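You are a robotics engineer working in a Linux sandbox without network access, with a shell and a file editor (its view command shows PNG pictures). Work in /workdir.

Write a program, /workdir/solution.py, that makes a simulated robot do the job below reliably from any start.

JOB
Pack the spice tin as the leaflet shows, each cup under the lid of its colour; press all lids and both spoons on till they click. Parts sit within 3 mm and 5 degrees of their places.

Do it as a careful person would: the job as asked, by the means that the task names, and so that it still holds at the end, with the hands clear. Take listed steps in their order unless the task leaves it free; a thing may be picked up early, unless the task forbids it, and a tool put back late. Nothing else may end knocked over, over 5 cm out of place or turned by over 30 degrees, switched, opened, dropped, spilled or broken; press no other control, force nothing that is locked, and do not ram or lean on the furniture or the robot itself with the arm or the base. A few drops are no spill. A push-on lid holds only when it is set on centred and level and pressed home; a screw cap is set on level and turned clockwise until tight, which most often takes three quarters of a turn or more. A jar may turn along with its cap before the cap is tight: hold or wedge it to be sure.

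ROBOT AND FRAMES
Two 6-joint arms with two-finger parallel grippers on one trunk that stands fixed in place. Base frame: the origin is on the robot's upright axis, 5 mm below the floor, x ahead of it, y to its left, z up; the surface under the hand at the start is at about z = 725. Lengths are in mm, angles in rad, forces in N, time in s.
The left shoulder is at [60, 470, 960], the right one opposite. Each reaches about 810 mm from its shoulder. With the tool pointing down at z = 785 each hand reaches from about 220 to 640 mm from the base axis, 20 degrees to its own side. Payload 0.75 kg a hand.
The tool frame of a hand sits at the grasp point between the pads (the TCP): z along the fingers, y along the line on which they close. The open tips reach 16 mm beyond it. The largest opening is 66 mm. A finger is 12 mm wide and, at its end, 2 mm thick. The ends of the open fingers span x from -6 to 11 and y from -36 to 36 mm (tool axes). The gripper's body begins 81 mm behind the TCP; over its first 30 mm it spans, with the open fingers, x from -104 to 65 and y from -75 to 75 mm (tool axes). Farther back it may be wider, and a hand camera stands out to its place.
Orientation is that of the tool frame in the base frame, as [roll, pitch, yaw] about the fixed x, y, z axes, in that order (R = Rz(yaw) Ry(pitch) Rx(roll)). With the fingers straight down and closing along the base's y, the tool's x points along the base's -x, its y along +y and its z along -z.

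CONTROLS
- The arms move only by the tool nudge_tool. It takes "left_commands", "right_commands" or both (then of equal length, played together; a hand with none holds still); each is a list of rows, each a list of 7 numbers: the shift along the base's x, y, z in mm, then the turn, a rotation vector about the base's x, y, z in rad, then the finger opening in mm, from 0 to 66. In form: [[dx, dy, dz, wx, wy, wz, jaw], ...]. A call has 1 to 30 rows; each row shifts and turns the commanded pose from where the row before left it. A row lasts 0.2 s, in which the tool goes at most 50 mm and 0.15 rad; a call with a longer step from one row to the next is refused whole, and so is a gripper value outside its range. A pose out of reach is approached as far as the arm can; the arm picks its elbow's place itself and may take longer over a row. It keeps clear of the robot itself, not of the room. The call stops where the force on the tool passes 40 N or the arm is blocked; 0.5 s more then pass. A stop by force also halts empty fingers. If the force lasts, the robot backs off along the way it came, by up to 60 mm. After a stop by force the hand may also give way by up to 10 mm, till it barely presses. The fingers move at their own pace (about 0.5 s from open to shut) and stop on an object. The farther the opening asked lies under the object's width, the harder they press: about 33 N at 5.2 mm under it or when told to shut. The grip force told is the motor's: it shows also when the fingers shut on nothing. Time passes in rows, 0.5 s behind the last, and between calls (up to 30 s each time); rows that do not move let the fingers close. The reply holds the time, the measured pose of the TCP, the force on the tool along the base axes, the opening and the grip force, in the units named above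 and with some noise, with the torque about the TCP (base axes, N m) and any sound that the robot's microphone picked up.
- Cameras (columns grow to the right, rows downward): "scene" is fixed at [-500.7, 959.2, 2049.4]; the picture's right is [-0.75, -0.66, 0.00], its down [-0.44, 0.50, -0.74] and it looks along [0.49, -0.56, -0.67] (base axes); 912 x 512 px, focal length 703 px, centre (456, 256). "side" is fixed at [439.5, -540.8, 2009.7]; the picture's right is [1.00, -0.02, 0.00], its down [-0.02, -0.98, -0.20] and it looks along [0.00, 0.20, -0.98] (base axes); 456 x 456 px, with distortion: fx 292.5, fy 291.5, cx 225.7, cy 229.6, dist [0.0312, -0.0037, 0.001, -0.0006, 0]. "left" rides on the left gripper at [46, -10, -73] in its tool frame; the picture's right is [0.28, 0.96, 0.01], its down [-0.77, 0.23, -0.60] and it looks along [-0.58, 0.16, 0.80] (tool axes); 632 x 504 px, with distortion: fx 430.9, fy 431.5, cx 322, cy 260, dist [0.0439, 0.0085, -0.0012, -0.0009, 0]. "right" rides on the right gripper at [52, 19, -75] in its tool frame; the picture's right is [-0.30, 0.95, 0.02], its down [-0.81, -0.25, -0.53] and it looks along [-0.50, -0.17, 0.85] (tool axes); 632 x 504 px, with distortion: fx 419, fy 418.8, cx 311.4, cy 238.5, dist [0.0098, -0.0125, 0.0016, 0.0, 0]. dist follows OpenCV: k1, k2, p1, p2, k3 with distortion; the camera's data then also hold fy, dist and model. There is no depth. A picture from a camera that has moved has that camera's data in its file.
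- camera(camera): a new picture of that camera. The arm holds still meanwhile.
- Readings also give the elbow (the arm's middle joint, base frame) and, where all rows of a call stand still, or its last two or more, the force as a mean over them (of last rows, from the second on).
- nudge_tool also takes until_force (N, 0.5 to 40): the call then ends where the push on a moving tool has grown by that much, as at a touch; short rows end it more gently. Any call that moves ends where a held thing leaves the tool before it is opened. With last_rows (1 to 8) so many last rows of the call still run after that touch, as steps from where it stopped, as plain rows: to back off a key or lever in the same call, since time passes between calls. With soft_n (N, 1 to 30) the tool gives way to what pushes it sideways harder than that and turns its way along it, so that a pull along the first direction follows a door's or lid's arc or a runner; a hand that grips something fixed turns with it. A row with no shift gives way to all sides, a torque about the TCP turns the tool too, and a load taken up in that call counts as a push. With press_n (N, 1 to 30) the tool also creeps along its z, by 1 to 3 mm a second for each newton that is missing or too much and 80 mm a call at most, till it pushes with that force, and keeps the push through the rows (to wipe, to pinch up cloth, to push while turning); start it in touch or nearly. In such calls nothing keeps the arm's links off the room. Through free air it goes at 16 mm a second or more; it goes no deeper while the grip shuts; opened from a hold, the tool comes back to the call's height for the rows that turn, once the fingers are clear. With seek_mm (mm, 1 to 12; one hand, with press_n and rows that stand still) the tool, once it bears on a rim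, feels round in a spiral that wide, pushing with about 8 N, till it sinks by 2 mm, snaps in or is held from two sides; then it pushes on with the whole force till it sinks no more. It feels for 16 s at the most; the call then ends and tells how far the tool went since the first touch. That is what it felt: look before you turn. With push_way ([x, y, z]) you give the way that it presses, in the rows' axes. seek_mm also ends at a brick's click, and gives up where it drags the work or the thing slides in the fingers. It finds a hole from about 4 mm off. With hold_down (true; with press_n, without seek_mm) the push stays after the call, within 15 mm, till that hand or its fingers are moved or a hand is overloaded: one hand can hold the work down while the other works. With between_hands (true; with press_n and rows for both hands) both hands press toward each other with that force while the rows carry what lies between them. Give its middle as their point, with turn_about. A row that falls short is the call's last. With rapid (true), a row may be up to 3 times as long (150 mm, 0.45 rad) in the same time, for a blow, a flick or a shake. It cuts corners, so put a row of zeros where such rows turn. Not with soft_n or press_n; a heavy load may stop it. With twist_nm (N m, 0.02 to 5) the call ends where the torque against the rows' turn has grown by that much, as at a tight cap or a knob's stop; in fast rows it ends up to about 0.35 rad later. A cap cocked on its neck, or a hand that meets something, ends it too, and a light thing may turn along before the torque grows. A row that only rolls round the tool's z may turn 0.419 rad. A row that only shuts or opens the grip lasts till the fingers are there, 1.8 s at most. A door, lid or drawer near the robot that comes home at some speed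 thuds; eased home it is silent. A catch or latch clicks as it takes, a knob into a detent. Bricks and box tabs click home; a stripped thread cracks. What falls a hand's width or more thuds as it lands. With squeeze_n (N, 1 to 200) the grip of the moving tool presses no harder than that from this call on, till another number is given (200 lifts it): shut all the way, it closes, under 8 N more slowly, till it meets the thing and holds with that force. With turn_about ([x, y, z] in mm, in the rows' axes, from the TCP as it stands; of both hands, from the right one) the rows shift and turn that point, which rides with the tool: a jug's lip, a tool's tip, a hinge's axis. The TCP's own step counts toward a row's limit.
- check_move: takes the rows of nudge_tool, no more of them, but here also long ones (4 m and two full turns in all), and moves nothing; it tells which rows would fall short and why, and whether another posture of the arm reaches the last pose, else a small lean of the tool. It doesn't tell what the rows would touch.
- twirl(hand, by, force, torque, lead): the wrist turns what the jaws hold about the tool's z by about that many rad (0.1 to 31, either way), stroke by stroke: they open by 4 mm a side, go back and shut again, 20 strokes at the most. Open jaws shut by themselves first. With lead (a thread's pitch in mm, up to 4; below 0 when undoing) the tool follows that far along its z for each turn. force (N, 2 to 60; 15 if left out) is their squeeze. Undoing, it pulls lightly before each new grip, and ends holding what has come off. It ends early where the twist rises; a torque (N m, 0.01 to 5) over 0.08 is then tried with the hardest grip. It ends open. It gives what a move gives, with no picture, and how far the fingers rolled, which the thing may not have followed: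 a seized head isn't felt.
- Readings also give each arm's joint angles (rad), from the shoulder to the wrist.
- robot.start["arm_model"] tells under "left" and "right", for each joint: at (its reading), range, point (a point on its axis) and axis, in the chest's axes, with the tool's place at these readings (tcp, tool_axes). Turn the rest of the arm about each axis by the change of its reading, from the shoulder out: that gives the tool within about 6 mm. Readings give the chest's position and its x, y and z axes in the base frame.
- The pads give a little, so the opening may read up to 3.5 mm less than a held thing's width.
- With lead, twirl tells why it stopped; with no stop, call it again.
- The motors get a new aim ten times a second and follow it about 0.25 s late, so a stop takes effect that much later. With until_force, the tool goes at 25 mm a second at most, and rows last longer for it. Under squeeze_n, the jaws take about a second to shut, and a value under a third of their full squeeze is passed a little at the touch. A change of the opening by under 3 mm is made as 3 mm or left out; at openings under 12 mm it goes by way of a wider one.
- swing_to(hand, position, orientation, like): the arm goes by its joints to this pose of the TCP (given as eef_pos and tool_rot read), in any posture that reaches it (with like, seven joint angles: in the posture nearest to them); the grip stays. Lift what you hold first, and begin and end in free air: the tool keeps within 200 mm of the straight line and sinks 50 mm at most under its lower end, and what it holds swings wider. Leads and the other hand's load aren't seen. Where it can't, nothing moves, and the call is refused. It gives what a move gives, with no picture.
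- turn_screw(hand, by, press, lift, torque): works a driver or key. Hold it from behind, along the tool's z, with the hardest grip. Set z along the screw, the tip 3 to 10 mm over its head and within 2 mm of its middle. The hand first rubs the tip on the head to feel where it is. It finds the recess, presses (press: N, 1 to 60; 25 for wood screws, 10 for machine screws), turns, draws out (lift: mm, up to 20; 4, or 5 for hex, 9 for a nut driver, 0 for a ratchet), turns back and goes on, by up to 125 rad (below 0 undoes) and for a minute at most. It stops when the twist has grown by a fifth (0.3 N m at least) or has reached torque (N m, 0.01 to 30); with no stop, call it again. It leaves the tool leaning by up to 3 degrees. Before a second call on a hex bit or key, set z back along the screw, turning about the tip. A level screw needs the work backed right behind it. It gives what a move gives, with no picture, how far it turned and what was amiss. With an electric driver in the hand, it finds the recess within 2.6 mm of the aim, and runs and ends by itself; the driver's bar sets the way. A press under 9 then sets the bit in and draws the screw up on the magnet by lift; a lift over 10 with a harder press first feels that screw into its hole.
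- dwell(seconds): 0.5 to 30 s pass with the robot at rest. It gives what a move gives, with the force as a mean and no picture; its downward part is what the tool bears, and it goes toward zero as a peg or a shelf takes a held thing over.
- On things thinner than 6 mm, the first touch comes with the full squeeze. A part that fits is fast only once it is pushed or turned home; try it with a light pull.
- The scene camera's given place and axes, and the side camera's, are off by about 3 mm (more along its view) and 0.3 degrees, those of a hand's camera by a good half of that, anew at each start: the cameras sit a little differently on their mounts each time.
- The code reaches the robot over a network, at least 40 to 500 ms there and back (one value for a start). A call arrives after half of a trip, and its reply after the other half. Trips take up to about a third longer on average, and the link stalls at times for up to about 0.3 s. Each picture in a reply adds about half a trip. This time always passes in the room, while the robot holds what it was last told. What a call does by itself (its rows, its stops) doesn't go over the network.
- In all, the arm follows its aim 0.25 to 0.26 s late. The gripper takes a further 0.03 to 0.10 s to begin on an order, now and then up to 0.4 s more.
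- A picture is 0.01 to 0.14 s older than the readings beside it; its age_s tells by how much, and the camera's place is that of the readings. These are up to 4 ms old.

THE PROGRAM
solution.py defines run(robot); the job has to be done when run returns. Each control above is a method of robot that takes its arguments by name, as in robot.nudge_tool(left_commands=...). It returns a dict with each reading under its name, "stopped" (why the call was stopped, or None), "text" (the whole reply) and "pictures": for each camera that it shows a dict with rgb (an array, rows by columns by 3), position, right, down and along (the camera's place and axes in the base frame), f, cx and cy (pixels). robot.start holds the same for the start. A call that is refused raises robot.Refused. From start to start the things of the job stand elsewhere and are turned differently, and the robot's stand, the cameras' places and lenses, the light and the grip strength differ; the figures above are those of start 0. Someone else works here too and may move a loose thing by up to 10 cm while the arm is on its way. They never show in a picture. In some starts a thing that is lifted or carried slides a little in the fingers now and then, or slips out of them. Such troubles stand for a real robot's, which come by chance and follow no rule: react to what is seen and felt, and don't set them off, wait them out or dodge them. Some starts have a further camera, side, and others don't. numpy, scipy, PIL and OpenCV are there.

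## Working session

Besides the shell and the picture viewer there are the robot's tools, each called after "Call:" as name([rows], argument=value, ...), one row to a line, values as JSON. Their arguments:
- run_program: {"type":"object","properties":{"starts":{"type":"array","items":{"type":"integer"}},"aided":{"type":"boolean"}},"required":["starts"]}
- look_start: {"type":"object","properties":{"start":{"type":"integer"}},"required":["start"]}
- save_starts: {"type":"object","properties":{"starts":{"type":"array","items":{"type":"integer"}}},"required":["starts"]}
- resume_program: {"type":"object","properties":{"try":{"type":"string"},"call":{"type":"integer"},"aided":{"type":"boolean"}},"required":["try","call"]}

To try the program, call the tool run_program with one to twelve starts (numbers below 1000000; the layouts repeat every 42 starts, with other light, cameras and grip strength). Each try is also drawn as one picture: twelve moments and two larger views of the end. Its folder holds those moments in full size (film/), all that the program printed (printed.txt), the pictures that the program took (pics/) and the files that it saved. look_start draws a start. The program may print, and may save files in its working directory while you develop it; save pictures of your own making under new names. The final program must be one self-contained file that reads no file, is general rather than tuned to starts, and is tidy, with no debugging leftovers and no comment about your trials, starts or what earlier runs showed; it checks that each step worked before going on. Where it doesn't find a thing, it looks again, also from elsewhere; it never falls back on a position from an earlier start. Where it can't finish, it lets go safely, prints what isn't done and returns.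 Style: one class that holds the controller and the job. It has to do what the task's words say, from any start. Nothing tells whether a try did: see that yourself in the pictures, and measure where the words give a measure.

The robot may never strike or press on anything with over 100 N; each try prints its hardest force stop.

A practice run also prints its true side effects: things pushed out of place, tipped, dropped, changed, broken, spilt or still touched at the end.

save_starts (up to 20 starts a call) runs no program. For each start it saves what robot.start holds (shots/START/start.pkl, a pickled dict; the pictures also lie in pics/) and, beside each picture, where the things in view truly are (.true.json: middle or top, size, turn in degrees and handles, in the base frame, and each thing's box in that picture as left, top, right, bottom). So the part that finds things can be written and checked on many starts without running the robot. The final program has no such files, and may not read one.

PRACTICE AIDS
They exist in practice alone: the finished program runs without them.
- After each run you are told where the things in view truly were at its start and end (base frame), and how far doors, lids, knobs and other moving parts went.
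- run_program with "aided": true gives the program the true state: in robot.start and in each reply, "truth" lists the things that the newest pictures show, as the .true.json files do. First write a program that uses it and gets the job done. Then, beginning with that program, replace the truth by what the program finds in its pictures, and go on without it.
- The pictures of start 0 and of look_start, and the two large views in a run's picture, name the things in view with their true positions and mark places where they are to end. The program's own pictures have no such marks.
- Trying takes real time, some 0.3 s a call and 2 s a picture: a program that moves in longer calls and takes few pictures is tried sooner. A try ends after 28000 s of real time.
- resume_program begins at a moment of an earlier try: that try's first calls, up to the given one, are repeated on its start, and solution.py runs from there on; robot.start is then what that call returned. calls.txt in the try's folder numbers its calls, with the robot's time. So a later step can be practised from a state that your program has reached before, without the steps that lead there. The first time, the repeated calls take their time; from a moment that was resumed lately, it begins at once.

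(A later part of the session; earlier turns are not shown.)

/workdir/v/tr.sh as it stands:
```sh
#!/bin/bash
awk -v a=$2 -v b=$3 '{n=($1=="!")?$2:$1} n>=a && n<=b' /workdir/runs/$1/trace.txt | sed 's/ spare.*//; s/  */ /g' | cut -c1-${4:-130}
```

Call:
run_program(starts=[31,73,53,67,70,56,68,42,61,66,92,69], aided=true)

```text
start 31: the program ran to its end; ended at 1728 s after 1085 calls; force stops 10, the hardest at 40 N; side effects: none; picture: runs/053_start31/film.png
truly, at the start (base frame, mm): round spice tin middle [422.0, -123.0, 748.0], turned 83.0 degrees; salt cup middle [441.0, -377.0, 741.0], turned 13.0 degrees; turmeric cup middle [380.0, -335.0, 741.0], turned -160.0 degrees; mustard cup middle [521.0, -445.0, 741.0], turned 100.0 degrees; chilli cup middle [446.0, -462.0, 741.0], turned -123.0 degrees; cardamom cup middle [545.0, -352.0, 741.0], turned 143.0 degrees; masala cup middle [350.0, -401.0, 741.0], turned 17.0 degrees; cumin cup middle [447.0, -306.0, 741.0], turned -34.0 degrees; white cup lid middle [573.0, 260.0, 732.0], turned 109.0 degrees; yellow cup lid middle [504.0, 390.0, 732.0], turned -35.0 degrees; black cup lid middle [452.0, 351.0, 732.0], turned 110.0 degrees; red cup lid middle [531.0, 331.0, 732.0], turned 132.0 degrees; green cup lid middle [578.0, 390.0, 732.0], turned 140.0 degrees; orange cup lid middle [596.0, 325.0, 732.0], turned 9.0 degrees; brown cup lid middle [504.0, 261.0, 732.0], turned 164.0 degrees; glass tin lid middle [528.0, 102.0, 740.0], turned 159.0 degrees
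truly, at the end (base frame, mm): round spice tin middle [410.0, -114.0, 748.0], turned 80.0 degrees; salt cup middle [411.0, -115.0, 741.0], turned 40.0 degrees; turmeric cup middle [353.0, -113.0, 741.0], turned 169.0 degrees; mustard cup middle [379.0, -162.0, 741.0], turned 173.0 degrees; chilli cup middle [437.0, -166.0, 741.0], turned -5.0 degrees; cardamom cup middle [469.0, -116.0, 741.0], turned 127.0 degrees; masala cup middle [441.0, -64.0, 741.0], turned 60.0 degrees; cumin cup middle [384.0, -62.0, 741.0], turned 54.0 degrees; white cup lid middle [411.0, -115.0, 764.0], turned 32.0 degrees; yellow cup lid middle [353.0, -113.0, 764.0], turned -68.0 degrees; black cup lid middle [379.0, -162.0, 764.0], turned 123.0 degrees; red cup lid middle [437.0, -166.0, 764.0], turned 26.0 degrees; green cup lid middle [469.0, -116.0, 764.0], turned 53.0 degrees; orange cup lid middle [441.0, -64.0, 764.0], turned -37.0 degrees; brown cup lid middle [384.0, -62.0, 764.0], turned 117.0 degrees; glass tin lid middle [410.0, -114.0, 786.0], turned 177.0 degrees
66 survey size 1.048 [ 420.9 -123.4  718.5] [500, 694]
T 484 r2/30 fingers did not get down to the red lid
T 504 r2/30 red lid caught on an edge
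T 659 l2/36 brown lid caught on an edge
T 682 l2/36 brown lid caught on an edge
T 706 l2/36 brown lid did not click
  seek 720 725 brown lid [-1.8 -2.   0.1] tilt 0.00
br3.5 or1.7 762-797 tidy 2.3 1.4
  ! 814 {'stopped': 'stopped in row 6 (left hand): the force on the tool passed its limit at 40 N (the 
T 814 l8/54 left arm was stopped: stopped in row 6 (left h
  ! 821 {'stopped': 'stopped in row 5 (left hand): the force on the tool passed its limit at 40 N (the 
T 821 l8/54 left arm was stopped: stopped in row 5 (left h
  ! 828 {'stopped': 'stopped in row 5 (left hand): the force on the tool passed its limit at 40 N (the 
T 828 l8/54 left arm was stopped: stopped in row 5 (left h
  seek 842 847 glass lid [-0.2 -1.1 -0.3] tilt 0.00
  ! 863 {'stopped': 'stopped in row 7 (left hand): the force on the tool passed its limit at 40 N (the 
T 863 l17/54 left arm was stopped: stopped in row 7 (left h
  ! 870 {'stopped': 'stopped in row 8 (left hand): the force on the tool passed its limit at 40 N (the 
T 870 l17/54 left arm was stopped: stopped in row 8 (left h
  ! 877 {'stopped': 'stopped in row 4 (left hand): the force on the tool passed its limit at 40 N (the 
T 877 l17/54 left arm was stopped: stopped in row 4 (left h
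  seek 891 896 glass lid [ 0.2 -1.4 -0.8] tilt 0.00
  ! 912 {'stopped': 'stopped in row 6 (left hand): the force on the tool passed its limit at 40 N (the 
T 912 l27/54 left arm was stopped: stopped in row 6 (left h
  ! 919 {'stopped': 'stopped in row 5 (left hand): the force on the tool passed its limit at 40 N (the 
T 919 l27/54 left arm was stopped: stopped in row 5 (left h
  ! 926 {'stopped': 'stopped in row 5 (left hand): the force on the tool passed its limit at 40 N (the 
T 926 l27/54 left arm was stopped: stopped in row 5 (left h
  seek 940 945 glass lid [-0.6 -1.2  0.6] tilt 0.00
  ! 961 {'stopped': 'stopped in row 5 (left hand): the force on the tool passed its limit at 40 N (the 
T 961 l36/54 left arm was stopped: stopped in row 5 (left h
T 1011 l7/42 second spoon lies off its place
T 1011 l7/42 second spoon did not click
END 1085 1728.4

start 73: the program ran to its end; ended at 1116 s after 581 calls; force stops 0; side effects: none; picture: runs/053_start73/film.png
truly, at the start (base frame, mm): round spice tin middle [422.0, -123.0, 748.0], turned 83.0 degrees; salt cup middle [441.0, -377.0, 741.0], turned 13.0 degrees; turmeric cup middle [380.0, -335.0, 741.0], turned -160.0 degrees; mustard cup middle [521.0, -445.0, 741.0], turned 100.0 degrees; chilli cup middle [446.0, -462.0, 741.0], turned -123.0 degrees; cardamom cup middle [545.0, -352.0, 741.0], turned 143.0 degrees; masala cup middle [350.0, -401.0, 741.0], turned 17.0 degrees; cumin cup middle [447.0, -306.0, 741.0], turned -34.0 degrees; white cup lid middle [573.0, 260.0, 732.0], turned 109.0 degrees; yellow cup lid middle [504.0, 390.0, 732.0], turned -35.0 degrees; black cup lid middle [452.0, 351.0, 732.0], turned 111.0 degrees; red cup lid middle [531.0, 331.0, 732.0], turned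 132.0 degrees; green cup lid middle [578.0, 390.0, 732.0], turned 140.0 degrees; orange cup lid middle [596.0, 325.0, 732.0], turned 9.0 degrees; brown cup lid middle [504.0, 261.0, 732.0], turned 164.0 degrees; glass tin lid middle [528.0, 102.0, 740.0], turned 159.0 degrees
truly, at the end (base frame, mm): round spice tin middle [416.0, -99.0, 748.0], turned 83.0 degrees; salt cup middle [414.0, -98.0, 741.0], turned 43.0 degrees; turmeric cup middle [366.0, -127.0, 741.0], turned -158.0 degrees; mustard cup middle [418.0, -156.0, 741.0], turned -163.0 degrees; chilli cup middle [466.0, -128.0, 741.0], turned -156.0 degrees; cardamom cup middle [466.0, -70.0, 741.0], turned 164.0 degrees; masala cup middle [418.0, -40.0, 741.0], turned 167.0 degrees; cumin cup middle [363.0, -72.0, 741.0], turned -95.0 degrees; white cup lid middle [414.0, -98.0, 764.0], turned 34.0 degrees; yellow cup lid middle [366.0, -127.0, 764.0], turned -139.0 degrees; black cup lid middle [453.0, 257.0, 732.0], turned -90.0 degrees; red cup lid middle [531.0, 331.0, 732.0], turned 132.0 degrees; green cup lid middle [578.0, 390.0, 732.0], turned 140.0 degrees; orange cup lid middle [596.0, 325.0, 732.0], turned 9.0 degrees; brown cup lid middle [511.0, 264.0, 732.0], turned 154.0 degrees; glass tin lid middle [528.0, 102.0, 740.0], turned 159.0 degrees
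d as far as the arm can': 'row 7 (row 7: joint 4 at its end 
T 544 l43/72 se was out of the left arm's reach
T 546 l43/72 left arm fell short
  ! 550 {'left hand out of reach, approached as far as the arm can': "row 6 (row 6: the arm can't take 
T 551 l43/72 se was out of the left arm's reach
  ! 553 {'left hand out of reach, approached as far as the arm can': 'row 16 (row 16: joint 4 at its en
T 554 l43/72 se was out of the left arm's reach
  ! 556 {'left hand out of reach, approached as far as the arm can': 'row 15 (row 15: joint 4 at its en
T 557 l43/72 se was out of the left arm's reach
  ! 559 {'left hand out of reach, approached as far as the arm can': 'row 14 (row 14: joint 4 at its en
T 560 l43/72 se was out of the left arm's reach
  seek 555 561 black lid [-18.4  96.    3.9] tilt 0.00
  ! 562 {'left hand out of reach, approached as far as the arm can': 'row 23 (row 23: joint 4 at its en
T 563 l51/66 se was out of the left arm's reach
  ! 564 {'left hand out of reach, approached as far as the arm can': 'row 19 (row 19: joint 4, 6 at its
T 565 l51/66 se was out of the left arm's reach
  ! 566 {'left hand out of reach, approached as far as the arm can': 'row 18 (row 18: joint 4, 6 at its
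T 567 l51/66 se was out of the left arm's reach
  ! 568 {'left hand out of reach, approached as far as the arm can': 'row 17 (row 17: joint 4, 6 at its
T 569 l51/66 se was out of the left arm's reach
  ! 570 {'left hand out of reach, approached as far as the arm can': 'row 16 (row 16: joint 4, 6 at its
T 571 l51/66 se was out of the left arm's reach
  ! 572 {'left hand out of reach, approached as far as the arm can': 'row 15 (row 15: joint 4, 6 at its
T 573 l51/66 se was out of the left arm's reach
  ! 574 {'left hand out of reach, approached as far as the arm can': 'row 15 (row 15: joint 4, 6 at its
T 575 l51/66 se was out of the left arm's reach
  ! 576 {'left hand out of reach, approached as far as the arm can': 'row 15 (row 15: joint 4, 6 at its
T 577 l51/66 se was out of the left arm's reach
  ! 578 {'left hand out of reach, approached as far as the arm can': 'row 15 (row 15: joint 4, 6 at its
T 579 l51/66 se was out of the left arm's reach
Stopped because a pose was out of the left arm's reach. Not packed: black lid, red lid, green lid, orange lid, brown lid, glass lid, first spoon, second spoon.
  ! 580 {'left hand out of reach, approached as far as the arm can': 'row 12 (row 12: joint 4, 6 at its
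T 581 l51/66 se was out of the left arm's reach
END 581 1116.0

start 53: the program ran to its end; ended at 1453 s after 756 calls; force stops 0; side effects: none; picture: runs/053_start53/film.png
truly, at the start (base frame, mm): round spice tin middle [294.0, -58.0, 755.0], turned 109.0 degrees; salt cup middle [500.0, -338.0, 747.0], turned 110.0 degrees; turmeric cup middle [341.0, -355.0, 747.0], turned -119.0 degrees; mustard cup middle [392.0, -217.0, 747.0], turned -127.0 degrees; chilli cup middle [339.0, -277.0, 747.0], turned -56.0 degrees; cardamom cup middle [426.0, -285.0, 747.0], turned 114.0 degrees; masala cup middle [477.0, -240.0, 747.0], turned 60.0 degrees; cumin cup middle [437.0, -370.0, 747.0], turned -138.0 degrees; white cup lid middle [292.0, 386.0, 739.0], turned 35.0 degrees; yellow cup lid middle [364.0, 394.0, 739.0], turned 96.0 degrees; black cup lid middle [332.0, 335.0, 739.0], turned -75.0 degrees; red cup lid middle [211.0, 378.0, 739.0], turned -145.0 degrees; green cup lid middle [242.0, 442.0, 739.0], turned -129.0 degrees; orange cup lid middle [315.0, 455.0, 739.0], turned 119.0 degrees; brown cup lid middle [272.0, 313.0, 739.0], turned 148.0 degrees; glass tin lid middle [340.0, 163.0, 747.0], turned -146.0 degrees
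truly, at the end (base frame, mm): round spice tin middle [325.0, -42.0, 755.0], turned 110.0 degrees; salt cup middle [326.0, -42.0, 747.0], turned 155.0 degrees; turmeric cup middle [268.0, -43.0, 747.0], turned -134.0 degrees; mustard cup middle [298.0, -93.0, 747.0], turned -102.0 degrees; chilli cup middle [354.0, -91.0, 747.0], turned 34.0 degrees; cardamom cup middle [383.0, -41.0, 747.0], turned 99.0 degrees; masala cup middle [353.0, 8.0, 747.0], turned 89.0 degrees; cumin cup middle [296.0, 9.0, 747.0], turned -37.0 degrees; white cup lid middle [326.0, -42.0, 771.0], turned -83.0 degrees; yellow cup lid middle [268.0, -43.0, 771.0], turned 19.0 degrees; black cup lid middle [298.0, -93.0, 771.0], turned -45.0 degrees; red cup lid middle [354.0, -91.0, 771.0], turned -41.0 degrees; green cup lid middle [383.0, -41.0, 771.0], turned -24.0 degrees; orange cup lid middle [353.0, 8.0, 771.0], turned 89.0 degrees; brown cup lid middle [296.0, 9.0, 771.0], turned 118.0 degrees; glass tin lid middle [325.0, -42.0, 793.0], turned -179.0 degrees
66 survey size 1.041 [297.6 -56.9 725.5] [476, 577]
  ! 157 {'stopped': 'stopped in row 9 (right hand): the held thing left the tool; the commanded pose is
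T 157 r0/12 right arm was stopped: stopped in row 9 (right
  seek 163 167 black cup [-0.1  1.   2.9] tilt 0.00
gr1.6 587-607 tidy 1.5 1.3
END 756 1453.1

start 67: the program ran to its end; ended at 1747 s after 966 calls; force stops 0; side effects: none; picture: runs/053_start67/film.png
truly, at the start (base frame, mm): round spice tin middle [585.0, -143.0, 748.0], turned -72.0 degrees; salt cup middle [527.0, -367.0, 741.0], turned 56.0 degrees; turmeric cup middle [656.0, -319.0, 741.0], turned 172.0 degrees; mustard cup middle [550.0, -443.0, 741.0], turned -47.0 degrees; chilli cup middle [674.0, -423.0, 741.0], turned -100.0 degrees; cardamom cup middle [607.0, -401.0, 741.0], turned -173.0 degrees; masala cup middle [582.0, -285.0, 741.0], turned -108.0 degrees; cumin cup middle [625.0, -473.0, 741.0], turned 127.0 degrees; white cup lid middle [345.0, 331.0, 732.0], turned -106.0 degrees; yellow cup lid middle [425.0, 224.0, 732.0], turned 87.0 degrees; black cup lid middle [380.0, 272.0, 732.0], turned -121.0 degrees; red cup lid middle [521.0, 301.0, 732.0], turned -141.0 degrees; green cup lid middle [457.0, 360.0, 732.0], turned 83.0 degrees; orange cup lid middle [444.0, 287.0, 732.0], turned -127.0 degrees; brown cup lid middle [493.0, 229.0, 732.0], turned -170.0 degrees; glass tin lid middle [514.0, 75.0, 741.0], turned -48.0 degrees
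truly, at the end (base frame, mm): round spice tin middle [543.0, -154.0, 748.0], turned -72.0 degrees; salt cup middle [544.0, -153.0, 741.0], turned 72.0 degrees; turmeric cup middle [592.0, -186.0, 741.0], turned -175.0 degrees; mustard cup middle [596.0, -128.0, 741.0], turned -15.0 degrees; chilli cup middle [548.0, -95.0, 741.0], turned -11.0 degrees; cardamom cup middle [495.0, -121.0, 741.0], turned 157.0 degrees; masala cup middle [490.0, -179.0, 741.0], turned -138.0 degrees; cumin cup middle [539.0, -212.0, 741.0], turned -142.0 degrees; white cup lid middle [544.0, -153.0, 765.0], turned 134.0 degrees; yellow cup lid middle [592.0, -186.0, 765.0], turned 105.0 degrees; black cup lid middle [596.0, -128.0, 765.0], turned 135.0 degrees; red cup lid middle [548.0, -95.0, 765.0], turned 129.0 degrees; green cup lid middle [495.0, -121.0, 765.0], turned 98.0 degrees; orange cup lid middle [490.0, -179.0, 765.0], turned 125.0 degrees; brown cup lid middle [539.0, -212.0, 765.0], turned -169.0 degrees; glass tin lid middle [543.0, -154.0, 787.0], turned -34.0 degrees
66 survey size 1.054 [ 577.3 -144.9  717. ] [611, 803]
T 125 r1/30 fingers missed the yellow cup
  seek 128 132 yellow cup [  8.5 -39.6   0.3] tilt 0.00
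T 132 r1/30 yellow cup was moved
T 563 r2/30 red lid caught on an edge
or1.9 ye1.9 766-805 tidy 2.2 1.3
END 966 1746.6

start 70: the program ran to its end; ended at 1456 s after 938 calls; force stops 0; side effects: none; picture: runs/053_start70/film.png
truly, at the start (base frame, mm): round spice tin middle [487.0, -19.0, 740.0], turned 38.0 degrees; salt cup middle [512.0, -232.0, 733.0], turned -66.0 degrees; turmeric cup middle [628.0, -198.0, 733.0], turned -35.0 degrees; mustard cup middle [563.0, -187.0, 733.0], turned 92.0 degrees; chilli cup middle [663.0, -268.0, 733.0], turned 56.0 degrees; cardamom cup middle [614.0, -326.0, 733.0], turned 90.0 degrees; masala cup middle [585.0, -255.0, 733.0], turned 43.0 degrees; cumin cup middle [535.0, -328.0, 733.0], turned 70.0 degrees; white cup lid middle [513.0, 425.0, 724.0], turned 68.0 degrees; yellow cup lid middle [386.0, 320.0, 724.0], turned 146.0 degrees; black cup lid middle [363.0, 406.0, 724.0], turned 180.0 degrees; red cup lid middle [397.0, 479.0, 724.0], turned -96.0 degrees; green cup lid middle [471.0, 480.0, 724.0], turned -76.0 degrees; orange cup lid middle [435.0, 414.0, 724.0], turned 67.0 degrees; brown cup lid middle [483.0, 366.0, 724.0], turned 180.0 degrees; glass tin lid middle [488.0, 223.0, 733.0], turned 59.0 degrees
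truly, at the end (base frame, mm): round spice tin middle [475.0, -65.0, 740.0], turned 38.0 degrees; salt cup middle [475.0, -65.0, 733.0], turned -52.0 degrees; turmeric cup middle [434.0, -105.0, 733.0], turned -21.0 degrees; mustard cup middle [490.0, -120.0, 733.0], turned 167.0 degrees; chilli cup middle [530.0, -81.0, 733.0], turned 42.0 degrees; cardamom cup middle [514.0, -25.0, 733.0], turned 135.0 degrees; masala cup middle [460.0, -11.0, 733.0], turned 116.0 degrees; cumin cup middle [420.0, -51.0, 733.0], turned 40.0 degrees; white cup lid middle [475.0, -65.0, 756.0], turned 85.0 degrees; yellow cup lid middle [434.0, -105.0, 756.0], turned 146.0 degrees; black cup lid middle [490.0, -120.0, 756.0], turned 135.0 degrees; red cup lid middle [530.0, -81.0, 756.0], turned -124.0 degrees; green cup lid middle [514.0, -25.0, 756.0], turned 178.0 degrees; orange cup lid middle [460.0, -11.0, 756.0], turned -30.0 degrees; brown cup lid middle [420.0, -51.0, 756.0], turned 106.0 degrees; glass tin lid middle [475.0, -65.0, 778.0], turned 45.0 degrees
66 survey size 1.026 [492.  -16.4 712.7] [626, 650]
T 91 r0/18 fingers missed the white cup
  seek 94 98 white cup [  2.7 -28.9  -0.9] tilt 0.00
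T 98 r0/18 white cup was moved
T 592 l2/36 orange lid caught on an edge
T 605 l2/36 orange lid caught on an edge
T 636 l2/36 orange lid did not click
  seek 650 655 orange lid [ 4.2 -0.3  0. ] tilt 0.00
T 682 l7/36 orange lid caught on an edge
T 703 l7/36 orange lid caught on an edge
wh1.6 752-772 tidy 1.3 1.4
END 938 1456.3

start 56: the program ran to its end; ended at 1265 s after 818 calls; force stops 0; side effects: none; picture: runs/053_start56/film.png
truly, at the start (base frame, mm): round spice tin middle [505.0, -150.0, 742.0], turned -112.0 degrees; salt cup middle [357.0, -417.0, 735.0], turned 45.0 degrees; turmeric cup middle [508.0, -369.0, 735.0], turned 143.0 degrees; mustard cup middle [413.0, -478.0, 735.0], turned -102.0 degrees; chilli cup middle [463.0, -311.0, 735.0], turned 99.0 degrees; cardamom cup middle [434.0, -383.0, 735.0], turned 167.0 degrees; masala cup middle [382.0, -322.0, 735.0], turned -157.0 degrees; cumin cup middle [495.0, -456.0, 735.0], turned -94.0 degrees; white cup lid middle [516.0, 210.0, 727.0], turned -114.0 degrees; yellow cup lid middle [539.0, 347.0, 727.0], turned -118.0 degrees; black cup lid middle [499.0, 297.0, 727.0], turned 43.0 degrees; red cup lid middle [576.0, 256.0, 727.0], turned 173.0 degrees; green cup lid middle [595.0, 190.0, 727.0], turned 165.0 degrees; orange cup lid middle [604.0, 328.0, 727.0], turned -3.0 degrees; brown cup lid middle [641.0, 238.0, 727.0], turned -116.0 degrees; glass tin lid middle [522.0, 62.0, 735.0], turned -36.0 degrees
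truly, at the end (base frame, mm): round spice tin middle [505.0, -150.0, 742.0], turned -112.0 degrees; salt cup middle [505.0, -149.0, 735.0], turned 62.0 degrees; turmeric cup middle [521.0, -97.0, 735.0], turned -158.0 degrees; mustard cup middle [468.0, -111.0, 735.0], turned -148.0 degrees; chilli cup middle [453.0, -163.0, 735.0], turned 98.0 degrees; cardamom cup middle [491.0, -202.0, 735.0], turned -134.0 degrees; masala cup middle [545.0, -187.0, 735.0], turned 143.0 degrees; cumin cup middle [557.0, -136.0, 735.0], turned -84.0 degrees; white cup lid middle [505.0, -149.0, 757.0], turned -171.0 degrees; yellow cup lid middle [521.0, -97.0, 757.0], turned -179.0 degrees; black cup lid middle [468.0, -111.0, 757.0], turned -18.0 degrees; red cup lid middle [453.0, -163.0, 757.0], turned 115.0 degrees; green cup lid middle [491.0, -202.0, 757.0], turned 104.0 degrees; orange cup lid middle [545.0, -187.0, 757.0], turned -77.0 degrees; brown cup lid middle [557.0, -136.0, 757.0], turned 168.0 degrees; glass tin lid middle [505.0, -150.0, 778.0], turned -106.0 degrees
66 survey size 0.978 [ 503.4 -144.5  715.3] [549, 757]
T 453 l6/24 fingers missed the red lid
  seek 456 460 red lid [-56.   81.9   0.1] tilt 0.00
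T 460 l6/24 red lid was moved
gr1.6 670-689 tidy 1.8 1.4
T 759 l8/30 first spoon has turned
END 818 1265.3

start 68: the program ran to its end; ended at 1460 s after 841 calls; force stops 0; side effects: none; picture: runs/053_start68/film.png
truly, at the start (base frame, mm): round spice tin middle [468.0, -157.0, 760.0], turned -93.0 degrees; salt cup middle [412.0, -449.0, 752.0], turned 29.0 degrees; turmeric cup middle [348.0, -335.0, 752.0], turned 73.0 degrees; mustard cup middle [424.0, -305.0, 752.0], turned 22.0 degrees; chilli cup middle [405.0, -376.0, 752.0], turned -155.0 degrees; cardamom cup middle [330.0, -405.0, 752.0], turned -132.0 degrees; masala cup middle [482.0, -447.0, 752.0], turned -42.0 degrees; cumin cup middle [479.0, -370.0, 752.0], turned -24.0 degrees; white cup lid middle [625.0, 350.0, 743.0], turned -33.0 degrees; yellow cup lid middle [503.0, 238.0, 743.0], turned -9.0 degrees; black cup lid middle [555.0, 374.0, 743.0], turned -91.0 degrees; red cup lid middle [571.0, 292.0, 743.0], turned -107.0 degrees; green cup lid middle [586.0, 216.0, 743.0], turned 158.0 degrees; orange cup lid middle [653.0, 273.0, 743.0], turned -31.0 degrees; brown cup lid middle [505.0, 316.0, 743.0], turned 81.0 degrees; glass tin lid middle [528.0, 60.0, 752.0], turned 120.0 degrees
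truly, at the end (base frame, mm): round spice tin middle [468.0, -157.0, 760.0], turned -93.0 degrees; salt cup middle [469.0, -156.0, 752.0], turned 74.0 degrees; turmeric cup middle [410.0, -142.0, 752.0], turned 28.0 degrees; mustard cup middle [425.0, -199.0, 752.0], turned 52.0 degrees; chilli cup middle [484.0, -214.0, 752.0], turned -50.0 degrees; cardamom cup middle [527.0, -172.0, 752.0], turned -101.0 degrees; masala cup middle [510.0, -114.0, 752.0], turned 18.0 degrees; cumin cup middle [452.0, -100.0, 752.0], turned 65.0 degrees; white cup lid middle [469.0, -156.0, 776.0], turned -93.0 degrees; yellow cup lid middle [410.0, -142.0, 776.0], turned -57.0 degrees; black cup lid middle [425.0, -199.0, 776.0], turned -166.0 degrees; red cup lid middle [484.0, -214.0, 776.0], turned 177.0 degrees; green cup lid middle [527.0, -172.0, 776.0], turned 101.0 degrees; orange cup lid middle [510.0, -114.0, 776.0], turned -91.0 degrees; brown cup lid middle [452.0, -100.0, 776.0], turned 21.0 degrees; glass tin lid middle [468.0, -157.0, 799.0], turned 165.0 degrees
66 survey size 1.079 [ 463.3 -156.1  727.9] [511, 744]
T 270 r1/12 brown cup caught on its neighbours
678-682 tidy 1.4 1.3
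T 816 r3/42 second spoon caught on an edge
END 841 1459.4

start 42: the program ran to its end; ended at 1483 s after 936 calls; force stops 0; side effects: none; picture: runs/053_start42/film.png
truly, at the start (base frame, mm): round spice tin middle [425.0, -130.0, 754.0], turned 1.0 degrees; salt cup middle [438.0, -470.0, 747.0], turned -66.0 degrees; turmeric cup middle [562.0, -338.0, 747.0], turned -172.0 degrees; mustard cup middle [493.0, -369.0, 747.0], turned -179.0 degrees; chilli cup middle [495.0, -303.0, 747.0], turned 42.0 degrees; cardamom cup middle [529.0, -441.0, 747.0], turned 22.0 degrees; masala cup middle [423.0, -315.0, 747.0], turned -122.0 degrees; cumin cup middle [397.0, -383.0, 747.0], turned 148.0 degrees; white cup lid middle [498.0, 296.0, 739.0], turned 113.0 degrees; yellow cup lid middle [579.0, 277.0, 739.0], turned -145.0 degrees; black cup lid middle [527.0, 230.0, 739.0], turned -134.0 degrees; red cup lid middle [433.0, 237.0, 739.0], turned 148.0 degrees; green cup lid middle [554.0, 338.0, 739.0], turned -153.0 degrees; orange cup lid middle [441.0, 376.0, 739.0], turned -38.0 degrees; brown cup lid middle [437.0, 307.0, 739.0], turned 89.0 degrees; glass tin lid middle [479.0, 94.0, 747.0], turned -168.0 degrees
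truly, at the end (base frame, mm): round spice tin middle [470.0, -144.0, 754.0], turned -3.0 degrees; salt cup middle [471.0, -144.0, 747.0], turned -25.0 degrees; turmeric cup middle [427.0, -178.0, 747.0], turned -147.0 degrees; mustard cup middle [479.0, -199.0, 747.0], turned -93.0 degrees; chilli cup middle [523.0, -163.0, 747.0], turned 8.0 degrees; cardamom cup middle [513.0, -109.0, 747.0], turned 66.0 degrees; masala cup middle [461.0, -89.0, 747.0], turned -51.0 degrees; cumin cup middle [419.0, -124.0, 747.0], turned 113.0 degrees; white cup lid middle [471.0, -144.0, 769.0], turned 54.0 degrees; yellow cup lid middle [427.0, -178.0, 769.0], turned 154.0 degrees; black cup lid middle [479.0, -199.0, 769.0], turned 165.0 degrees; red cup lid middle [523.0, -163.0, 769.0], turned 88.0 degrees; green cup lid middle [513.0, -109.0, 769.0], turned 149.0 degrees; orange cup lid middle [461.0, -89.0, 769.0], turned -96.0 degrees; brown cup lid middle [419.0, -124.0, 769.0], turned 44.0 degrees; glass tin lid middle [470.0, -144.0, 791.0], turned -140.0 degrees
66 survey size 1.001 [ 431.2 -128.5  726.7] [504, 704]
T 574 r1/18 green lid did not click
T 578 r1/18 tin is not where it was
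T 582 r1/18 green lid cannot be set down as it is held
  seek 595 599 green lid [-0.4 -0.6 -0.3] tilt 0.00
re1.5 or1.6 gr1.9 734-803 tidy 1.1 0.8
END 936 1482.7

start 61: the program ran to its end; ended at 1337 s after 785 calls; force stops 0; side effects: none; picture: runs/053_start61/film.png
truly, at the start (base frame, mm): round spice tin middle [481.0, -20.0, 743.0], turned -82.0 degrees; salt cup middle [635.0, -303.0, 736.0], turned -81.0 degrees; turmeric cup middle [572.0, -261.0, 736.0], turned 98.0 degrees; mustard cup middle [554.0, -346.0, 736.0], turned -146.0 degrees; chilli cup middle [507.0, -222.0, 736.0], turned 176.0 degrees; cardamom cup middle [621.0, -213.0, 736.0], turned -174.0 degrees; masala cup middle [576.0, -160.0, 736.0], turned -49.0 degrees; cumin cup middle [505.0, -292.0, 736.0], turned -43.0 degrees; white cup lid middle [407.0, 360.0, 727.0], turned 1.0 degrees; yellow cup lid middle [354.0, 410.0, 727.0], turned -76.0 degrees; black cup lid middle [506.0, 438.0, 727.0], turned -31.0 degrees; red cup lid middle [375.0, 480.0, 727.0], turned 7.0 degrees; green cup lid middle [456.0, 493.0, 727.0], turned -130.0 degrees; orange cup lid middle [475.0, 364.0, 727.0], turned 13.0 degrees; brown cup lid middle [427.0, 421.0, 727.0], turned -179.0 degrees; glass tin lid middle [488.0, 204.0, 736.0], turned -161.0 degrees
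truly, at the end (base frame, mm): round spice tin middle [464.0, -22.0, 743.0], turned -82.0 degrees; salt cup middle [465.0, -21.0, 736.0], turned -50.0 degrees; turmeric cup middle [424.0, -61.0, 736.0], turned 128.0 degrees; mustard cup middle [478.0, -76.0, 736.0], turned -41.0 degrees; chilli cup middle [519.0, -39.0, 736.0], turned -170.0 degrees; cardamom cup middle [507.0, 18.0, 736.0], turned -174.0 degrees; masala cup middle [451.0, 34.0, 736.0], turned 13.0 degrees; cumin cup middle [409.0, -6.0, 736.0], turned -74.0 degrees; white cup lid middle [465.0, -21.0, 759.0], turned -89.0 degrees; yellow cup lid middle [424.0, -61.0, 759.0], turned 164.0 degrees; black cup lid middle [478.0, -76.0, 759.0], turned -151.0 degrees; red cup lid middle [519.0, -39.0, 759.0], turned -116.0 degrees; green cup lid middle [507.0, 18.0, 759.0], turned 121.0 degrees; orange cup lid middle [451.0, 34.0, 759.0], turned -18.0 degrees; brown cup lid middle [409.0, -6.0, 759.0], turned -179.0 degrees; glass tin lid middle [464.0, -22.0, 781.0], turned -136.0 degrees
66 survey size 1.033 [478.6 -23.  712.6] [612, 646]
T 91 r1/24 fingers missed the white cup
  seek 94 98 white cup [-24.  -17.    0.3] tilt 0.00
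T 98 r1/24 white cup was moved
T 366 l3/48 fingers did not get down to the yellow lid
T 521 l1/18 orange lid caught on an edge
ye2.4 br2.1 gr1.7 or1.7 572-644 tidy 1.8 1.2
END 785 1336.7

start 66: the program ran to its end; ended at 1472 s after 795 calls; force stops 0; side effects: none; picture: runs/053_start66/film.png
truly, at the start (base frame, mm): round spice tin middle [583.0, -83.0, 747.0], turned -75.0 degrees; salt cup middle [439.0, -353.0, 740.0], turned 172.0 degrees; turmeric cup middle [477.0, -247.0, 740.0], turned 134.0 degrees; mustard cup middle [545.0, -232.0, 740.0], turned -101.0 degrees; chilli cup middle [515.0, -384.0, 740.0], turned -73.0 degrees; cardamom cup middle [585.0, -347.0, 740.0], turned 23.0 degrees; masala cup middle [619.0, -257.0, 740.0], turned -109.0 degrees; cumin cup middle [514.0, -320.0, 740.0], turned -3.0 degrees; white cup lid middle [643.0, 413.0, 732.0], turned -99.0 degrees; yellow cup lid middle [535.0, 369.0, 732.0], turned 143.0 degrees; black cup lid middle [629.0, 285.0, 732.0], turned -96.0 degrees; red cup lid middle [597.0, 342.0, 732.0], turned 59.0 degrees; green cup lid middle [580.0, 420.0, 732.0], turned 62.0 degrees; orange cup lid middle [554.0, 290.0, 732.0], turned -90.0 degrees; brown cup lid middle [673.0, 354.0, 732.0], turned -100.0 degrees; glass tin lid middle [585.0, 159.0, 740.0], turned 50.0 degrees
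truly, at the end (base frame, mm): round spice tin middle [464.0, -62.0, 747.0], turned -76.0 degrees; salt cup middle [464.0, -61.0, 740.0], turned -157.0 degrees; turmeric cup middle [425.0, -97.0, 740.0], turned 148.0 degrees; mustard cup middle [475.0, -112.0, 740.0], turned -26.0 degrees; chilli cup middle [512.0, -78.0, 740.0], turned -102.0 degrees; cardamom cup middle [502.0, -27.0, 740.0], turned 54.0 degrees; masala cup middle [453.0, -11.0, 740.0], turned -34.0 degrees; cumin cup middle [414.0, -47.0, 740.0], turned -34.0 degrees; white cup lid middle [464.0, -61.0, 761.0], turned -173.0 degrees; yellow cup lid middle [425.0, -97.0, 761.0], turned 142.0 degrees; black cup lid middle [475.0, -112.0, 761.0], turned -136.0 degrees; red cup lid middle [512.0, -78.0, 761.0], turned 59.0 degrees; green cup lid middle [502.0, -27.0, 761.0], turned -3.0 degrees; orange cup lid middle [453.0, -11.0, 761.0], turned -119.0 degrees; brown cup lid middle [414.0, -47.0, 761.0], turned -131.0 degrees; glass tin lid middle [464.0, -62.0, 781.0], turned 43.0 degrees
66 survey size 0.932 [579.9 -89.8 718.3] [643, 764]
T 484 r3/48 red lid did not click
wh2.2 br2.5 gr1.7 611-673 tidy 1.2 1.2
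T 728 l5/48 first spoon caught on an edge
END 795 1471.6

start 92: the program ran to its end; ended at 1307 s after 776 calls; force stops 0; side effects: none; picture: runs/053_start92/film.png
truly, at the start (base frame, mm): round spice tin middle [505.0, -58.0, 746.0], turned -86.0 degrees; salt cup middle [491.0, -238.0, 740.0], turned -83.0 degrees; turmeric cup middle [557.0, -385.0, 740.0], turned 15.0 degrees; mustard cup middle [476.0, -325.0, 740.0], turned -84.0 degrees; chilli cup middle [615.0, -330.0, 740.0], turned 42.0 degrees; cardamom cup middle [619.0, -265.0, 740.0], turned -153.0 degrees; masala cup middle [562.0, -212.0, 740.0], turned 174.0 degrees; cumin cup middle [552.0, -281.0, 740.0], turned -5.0 degrees; white cup lid middle [491.0, 318.0, 731.0], turned -45.0 degrees; yellow cup lid middle [514.0, 384.0, 731.0], turned -84.0 degrees; black cup lid middle [568.0, 322.0, 731.0], turned -91.0 degrees; red cup lid middle [451.0, 371.0, 731.0], turned 10.0 degrees; green cup lid middle [593.0, 381.0, 731.0], turned 87.0 degrees; orange cup lid middle [533.0, 453.0, 731.0], turned -102.0 degrees; brown cup lid middle [452.0, 439.0, 731.0], turned -141.0 degrees; glass tin lid middle [559.0, 182.0, 739.0], turned 25.0 degrees
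truly, at the end (base frame, mm): round spice tin middle [456.0, -26.0, 746.0], turned -87.0 degrees; salt cup middle [457.0, -27.0, 739.0], turned -68.0 degrees; turmeric cup middle [422.0, -66.0, 739.0], turned 47.0 degrees; mustard cup middle [472.0, -77.0, 739.0], turned 2.0 degrees; chilli cup middle [508.0, -38.0, 739.0], turned 27.0 degrees; cardamom cup middle [492.0, 12.0, 739.0], turned -121.0 degrees; masala cup middle [441.0, 23.0, 739.0], turned -163.0 degrees; cumin cup middle [405.0, -16.0, 739.0], turned -36.0 degrees; white cup lid middle [457.0, -27.0, 761.0], turned -120.0 degrees; yellow cup lid middle [422.0, -66.0, 761.0], turned -83.0 degrees; black cup lid middle [472.0, -77.0, 761.0], turned -135.0 degrees; red cup lid middle [508.0, -38.0, 761.0], turned -26.0 degrees; green cup lid middle [492.0, 12.0, 761.0], turned 57.0 degrees; orange cup lid middle [441.0, 23.0, 761.0], turned -148.0 degrees; brown cup lid middle [405.0, -16.0, 761.0], turned -160.0 degrees; glass tin lid middle [456.0, -26.0, 781.0], turned 47.0 degrees
66 survey size 0.949 [508.  -67.6 716. ] [601, 699]
  ! 244 {'stopped': 'stopped in row 9 (right hand): the held thing left the tool; the commanded pose is
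T 244 r2/42 right arm was stopped: stopped in row 9 (right
  seek 250 254 orange cup [-13.4 -10.6   3.6] tilt 0.00
T 612 l2/30 brown lid caught on an edge
gr2.0 636-661 tidy 1.8 1.0
END 776 1306.6

start 69: the program ran to its end; ended at 1536 s after 945 calls; force stops 0; side effects: none; picture: runs/053_start69/film.png
truly, at the start (base frame, mm): round spice tin middle [510.0, -111.0, 745.0], turned -175.0 degrees; salt cup middle [590.0, -425.0, 739.0], turned -111.0 degrees; turmeric cup middle [582.0, -260.0, 739.0], turned -106.0 degrees; mustard cup middle [576.0, -332.0, 739.0], turned -54.0 degrees; chilli cup middle [638.0, -293.0, 739.0], turned -122.0 degrees; cardamom cup middle [517.0, -282.0, 739.0], turned -62.0 degrees; masala cup middle [514.0, -374.0, 739.0], turned -163.0 degrees; cumin cup middle [637.0, -379.0, 739.0], turned -73.0 degrees; white cup lid middle [564.0, 405.0, 730.0], turned -66.0 degrees; yellow cup lid middle [515.0, 270.0, 730.0], turned 50.0 degrees; black cup lid middle [610.0, 345.0, 730.0], turned 147.0 degrees; red cup lid middle [479.0, 387.0, 730.0], turned 52.0 degrees; green cup lid middle [475.0, 324.0, 730.0], turned -76.0 degrees; orange cup lid middle [543.0, 337.0, 730.0], turned 128.0 degrees; brown cup lid middle [590.0, 285.0, 730.0], turned -163.0 degrees; glass tin lid middle [590.0, 153.0, 738.0], turned 169.0 degrees
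truly, at the end (base frame, mm): round spice tin middle [475.0, -77.0, 745.0], turned -178.0 degrees; salt cup middle [475.0, -76.0, 738.0], turned -67.0 degrees; turmeric cup middle [422.0, -75.0, 738.0], turned -124.0 degrees; mustard cup middle [447.0, -121.0, 738.0], turned -12.0 degrees; chilli cup middle [501.0, -122.0, 738.0], turned -21.0 degrees; cardamom cup middle [529.0, -78.0, 738.0], turned -78.0 degrees; masala cup middle [503.0, -32.0, 738.0], turned -105.0 degrees; cumin cup middle [451.0, -30.0, 738.0], turned 16.0 degrees; white cup lid middle [475.0, -76.0, 760.0], turned -116.0 degrees; yellow cup lid middle [422.0, -75.0, 760.0], turned 61.0 degrees; black cup lid middle [447.0, -121.0, 760.0], turned 116.0 degrees; red cup lid middle [501.0, -122.0, 760.0], turned 2.0 degrees; green cup lid middle [529.0, -78.0, 760.0], turned -121.0 degrees; orange cup lid middle [503.0, -32.0, 760.0], turned 94.0 degrees; brown cup lid middle [451.0, -30.0, 760.0], turned 167.0 degrees; glass tin lid middle [475.0, -77.0, 780.0], turned 178.0 degrees
66 survey size 0.950 [ 514.6 -105.   715.2] [582, 732]
T 408 r3/42 black lid caught on an edge
T 548 r3/42 green lid caught on an edge
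T 552 r3/42 green lid sits askew in the fingers
T 556 r3/42 green lid sits askew in the fingers
  seek 569 574 green lid [2.3 1.5 0.4] tilt 0.00
T 643 r3/42 orange lid caught on an edge
T 654 r3/42 orange lid caught on an edge
T 693 l3/42 brown lid caught on an edge
bl3.5 wh2.2 wh2.2 or1.9 br1.8 710-815 tidy 1.5 1.2
END 945 1536.1
```

```bash
cd /workdir && grep -v "out of reach" runs/053_start73/printed.txt | head -32 | cut -c1-110; grep -m4 "out of reach" runs/053_start73/trace.txt | cut -c1-330; grep -E "DONE" runs/053_start73/trace.txt | sed -n 8,16p; bash v/tr.sh 053_start31 806 821 130
```

```text
66 survey size 1.048 [ 421.  -123.8  717.9] [500, 694]
  ! 191 {'stopped': 'stopped in row 9 (right hand): the held thing left the tool; the commanded pose is
T 191 r0/12 right arm was stopped: stopped in row 9 (right
  seek 197 201 red cup [0.4 0.3 4.4] tilt 0.00
T 267 r1/12 green cup could not be lined up
T 422 l5/54 yellow lid could not be lined up
T 486 l43/72 black lid could not be lined up
T 507 l43/72 black lid could not be lined up
T 533 l43/72 black lid could not be lined up
T 536 l43/72 se was out of the left arm's reach
T 539 l43/72 se was out of the left arm's reach
T 544 l43/72 se was out of the left arm's reach
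T 546 l43/72 left arm fell short
T 551 l43/72 se was out of the left arm's reach
T 554 l43/72 se was out of the left arm's reach
T 557 l43/72 se was out of the left arm's reach
T 560 l43/72 se was out of the left arm's reach
  seek 555 561 black lid [-18.4  96.    3.9] tilt 0.00
T 563 l51/66 se was out of the left arm's reach
T 565 l51/66 se was out of the left arm's reach
T 567 l51/66 se was out of the left arm's reach
T 569 l51/66 se was out of the left arm's reach
T 571 l51/66 se was out of the left arm's reach
T 573 l51/66 se was out of the left arm's reach
T 575 l51/66 se was out of the left arm's reach
T 577 l51/66 se was out of the left arm's reach
T 579 l51/66 se was out of the left arm's reach
Stopped because a pose was out of the left arm's reach. Not packed: black lid, red lid, green lid, orange lid,
T 581 l51/66 se was out of the left arm's reach
END 581 1116.0
  ! 535 {'left hand out of reach, approached as far as the arm can': "row 9 (row 9: the arm can't take that pose from this posture; short by 24.0 mm and 0.0 rad)"}
  ! 538 {'left hand out of reach, approached as far as the arm can': "row 4 (row 4: the arm can't take that pose from this posture; short by 5.0 mm and 0.105 rad)"}
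  ! 543 {'left hand out of reach, approached as far as the arm can': 'row 7 (row 7: joint 4 at its end (1 is at the shoulder); short by 23.0 mm and 0.14 rad)'}
  ! 550 {'left hand out of reach, approached as far as the arm can': "row 6 (row 6: the arm can't take that pose from this posture; short by 3.0 mm and 0.105 rad)"}
    354 DONE brown cup r1/12 3.2
    389 DONE white lid l5/54 3.2
    454 DONE yellow lid l5/54 3.0
    561 DONE black lid l43/72 >
    563 DONE black lid l51/66 >
    565 DONE black lid l51/66 >
    567 DONE black lid l51/66 >
    569 DONE black lid l51/66 >
    571 DONE black lid l51/66 >
 806 GUIDE [-0.4 0.9 -0.9] to [0] calls 4
808 1256.5 l goal [526.7 103.8 851.4] miss [-1.8 1.8 -6.7] [ 9.8 8.4 -3.9] F [ -1.1 -0.8 -10.9] w 24.0
 809 HOLD glass lid w 24.0 [-0.2 0.2 -0.2] [-3.2 -8.7 5. ]
810 1259.9 l goal [348. -62.9 851.4] miss [-1.6 0.6 0.2] [ 3.7 -1.9 -5.6] F [-9.6 20.5 -0.8] w 24.0
 811 HOLD glass lid w 24.0 [-0.4 0.1 0.7] [-2.6 -3.7 -1.4]
 811 SEE [ 409.7 -115.7 717.9] head 177.5 ti ti wh ye gr or br [1.4 1. 1. 0.6 1.5 1.4 1.9]
812 1262.2 l goal [ 407.8 -112.2 843.5] miss [-1.1 2.1 -4.5] [10.2 2.8 3. ] F [-18.6 29.1 -1.1] w 24.0
813 1263.8 l goal [ 407.9 -112.6 828.3] miss [ 0.3 0. -1.3] [ 6. 3.6 -0.2] F [-17.6 28.9 0.4] w 24.0
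 813 GUIDE [ 0.1 0.3 21.2] to [22.5] calls 1
 ! 814 {'stopped': 'stopped in row 6 (left hand): the force on the tool passed its limit at 40 N (the readings are from after the 
814 1265.5 l goal [ 407.8 -112.2 825.2] miss [ 0.2 -1.8 -0.8] [-0.1 3. 5. ] F [ 0.8 -1.4 -1.3] w 24.0
 814 TROUBLE put the left arm was stopped: stopped in row 6 (left hand): the force on the tool passed its limit at 40 N (the readi
815 1267.2 l goal [ 407.9 -114. 851.5] miss [ -1.6 2.7 -12.3] [21.1 10.4 -4. ] F [ -1.1 3.1 -11.5] w 24.0
 816 HOLD glass lid w 24.0 [ 0.2 -0.1 -0.4] [0.4 1.3 2. ]
817 1268.9 l goal [347.4 -62.4 851.5] miss [ 0.1 -0.2 -7. ] [14.7 8.5 0.9] F [ 12.7 -23.8 -7.9] w 24.0
 818 HOLD glass lid w 24.0 [-0.2 0.1 0.4] [-0.2 -1.6 -0.5]
 818 SEE [ 409.4 -115.7 717.5] head 177.5 ti ti wh ye or br [1.4 1. 1. 0.6 1.5 1.5 2. ]
819 1271.3 l goal [ 407.5 -112.2 843.5] miss [-1.2 2.5 -6.1] [9. 8.4 2.4] F [-19.1 29.2 -0.8] w 24.0
820 1272.9 l goal [ 407.8 -112.6 828. ] miss [ 0.9 -1.1 -1. ] [ 0.5 0.3 -0.1] F [-18.4 29.9 0.4] w 24.0
 820 GUIDE [ 0.9 -1.1 21.5] to [22.5] calls 1
 ! 821 {'stopped': 'stopped in row 5 (left hand): the force on the tool passed its limit at 40 N (the readings are from after the 
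821 1274.3 l goal [ 407.5 -112.2 824.9] miss [ 1.2 -0.6 0.2] [6.1 2.7 2.5] F [ 2.9 -3.9 0.1] w 24.0
 821 TROUBLE put the left arm was stopped: stopped in row 5 (left hand): the force on the tool passed its limit at 40 N (the readi
```

```bash
cd /workdir; ls; wc -l src/*.py dev/x_*.py 2>/dev/null; ls dev; cat dev/build.py
```

```text
dev
pics
runs
shots
solution.py
src
start0
v
    44 src/a_head.py
   235 src/b_geom.py
   104 src/c_calib.py
   202 src/d_vision.py
    72 src/e_parts.py
   138 src/g_control.py
   184 src/h_see.py
   170 src/i_plan.py
   258 src/j_skills.py
   111 src/k_job.py
    17 dev/x_chk.py
    13 dev/x_cups.py
    73 dev/x_dev.py
    21 dev/x_fric.py
    20 dev/x_glass.py
    27 dev/x_id.py
    18 dev/x_in.py
     9 dev/x_job.py
    28 dev/x_lid.py
    51 dev/x_log.py
    22 dev/x_spoon.py
    37 dev/x_str.py
    30 dev/x_surv.py
    13 dev/x_surv2.py
    21 dev/x_t.py
  1918 total
a_area.py
a_col.py
a_col2.py
a_fric.py
a_lean.py
a_plan.py
a_press.py
a_spoon.py
a_str.py
a_str2.py
ba0.py
build.py
ed.py
fing.py
fing2.py
fing3.py
fit0.py
kp.py
lib0.py
mock.py
off.py
plot.py
src_v0
src_v1
src_v2
src_v3
src_v4
t1.py
t2.py
t3.py
t4.py
t5.py
t6.py
t7.py
tomo.py
top.py
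x_chk.py
x_cups.py
x_dev.py
x_fric.py
x_glass.py
x_id.py
x_in.py
x_job.py
x_lid.py
x_log.py
x_spoon.py
x_str.py
x_surv.py
x_surv2.py
x_t.py
import sys,glob
s=''.join(open(f).read() for f in sorted(glob.glob('/workdir/src/*.py')))
for f in sys.argv[1:]: s+='\n\n'+open('/workdir/dev/'+f).read()
open('/workdir/solution.py','w').write(s);compile(s,'solution.py','exec')
```

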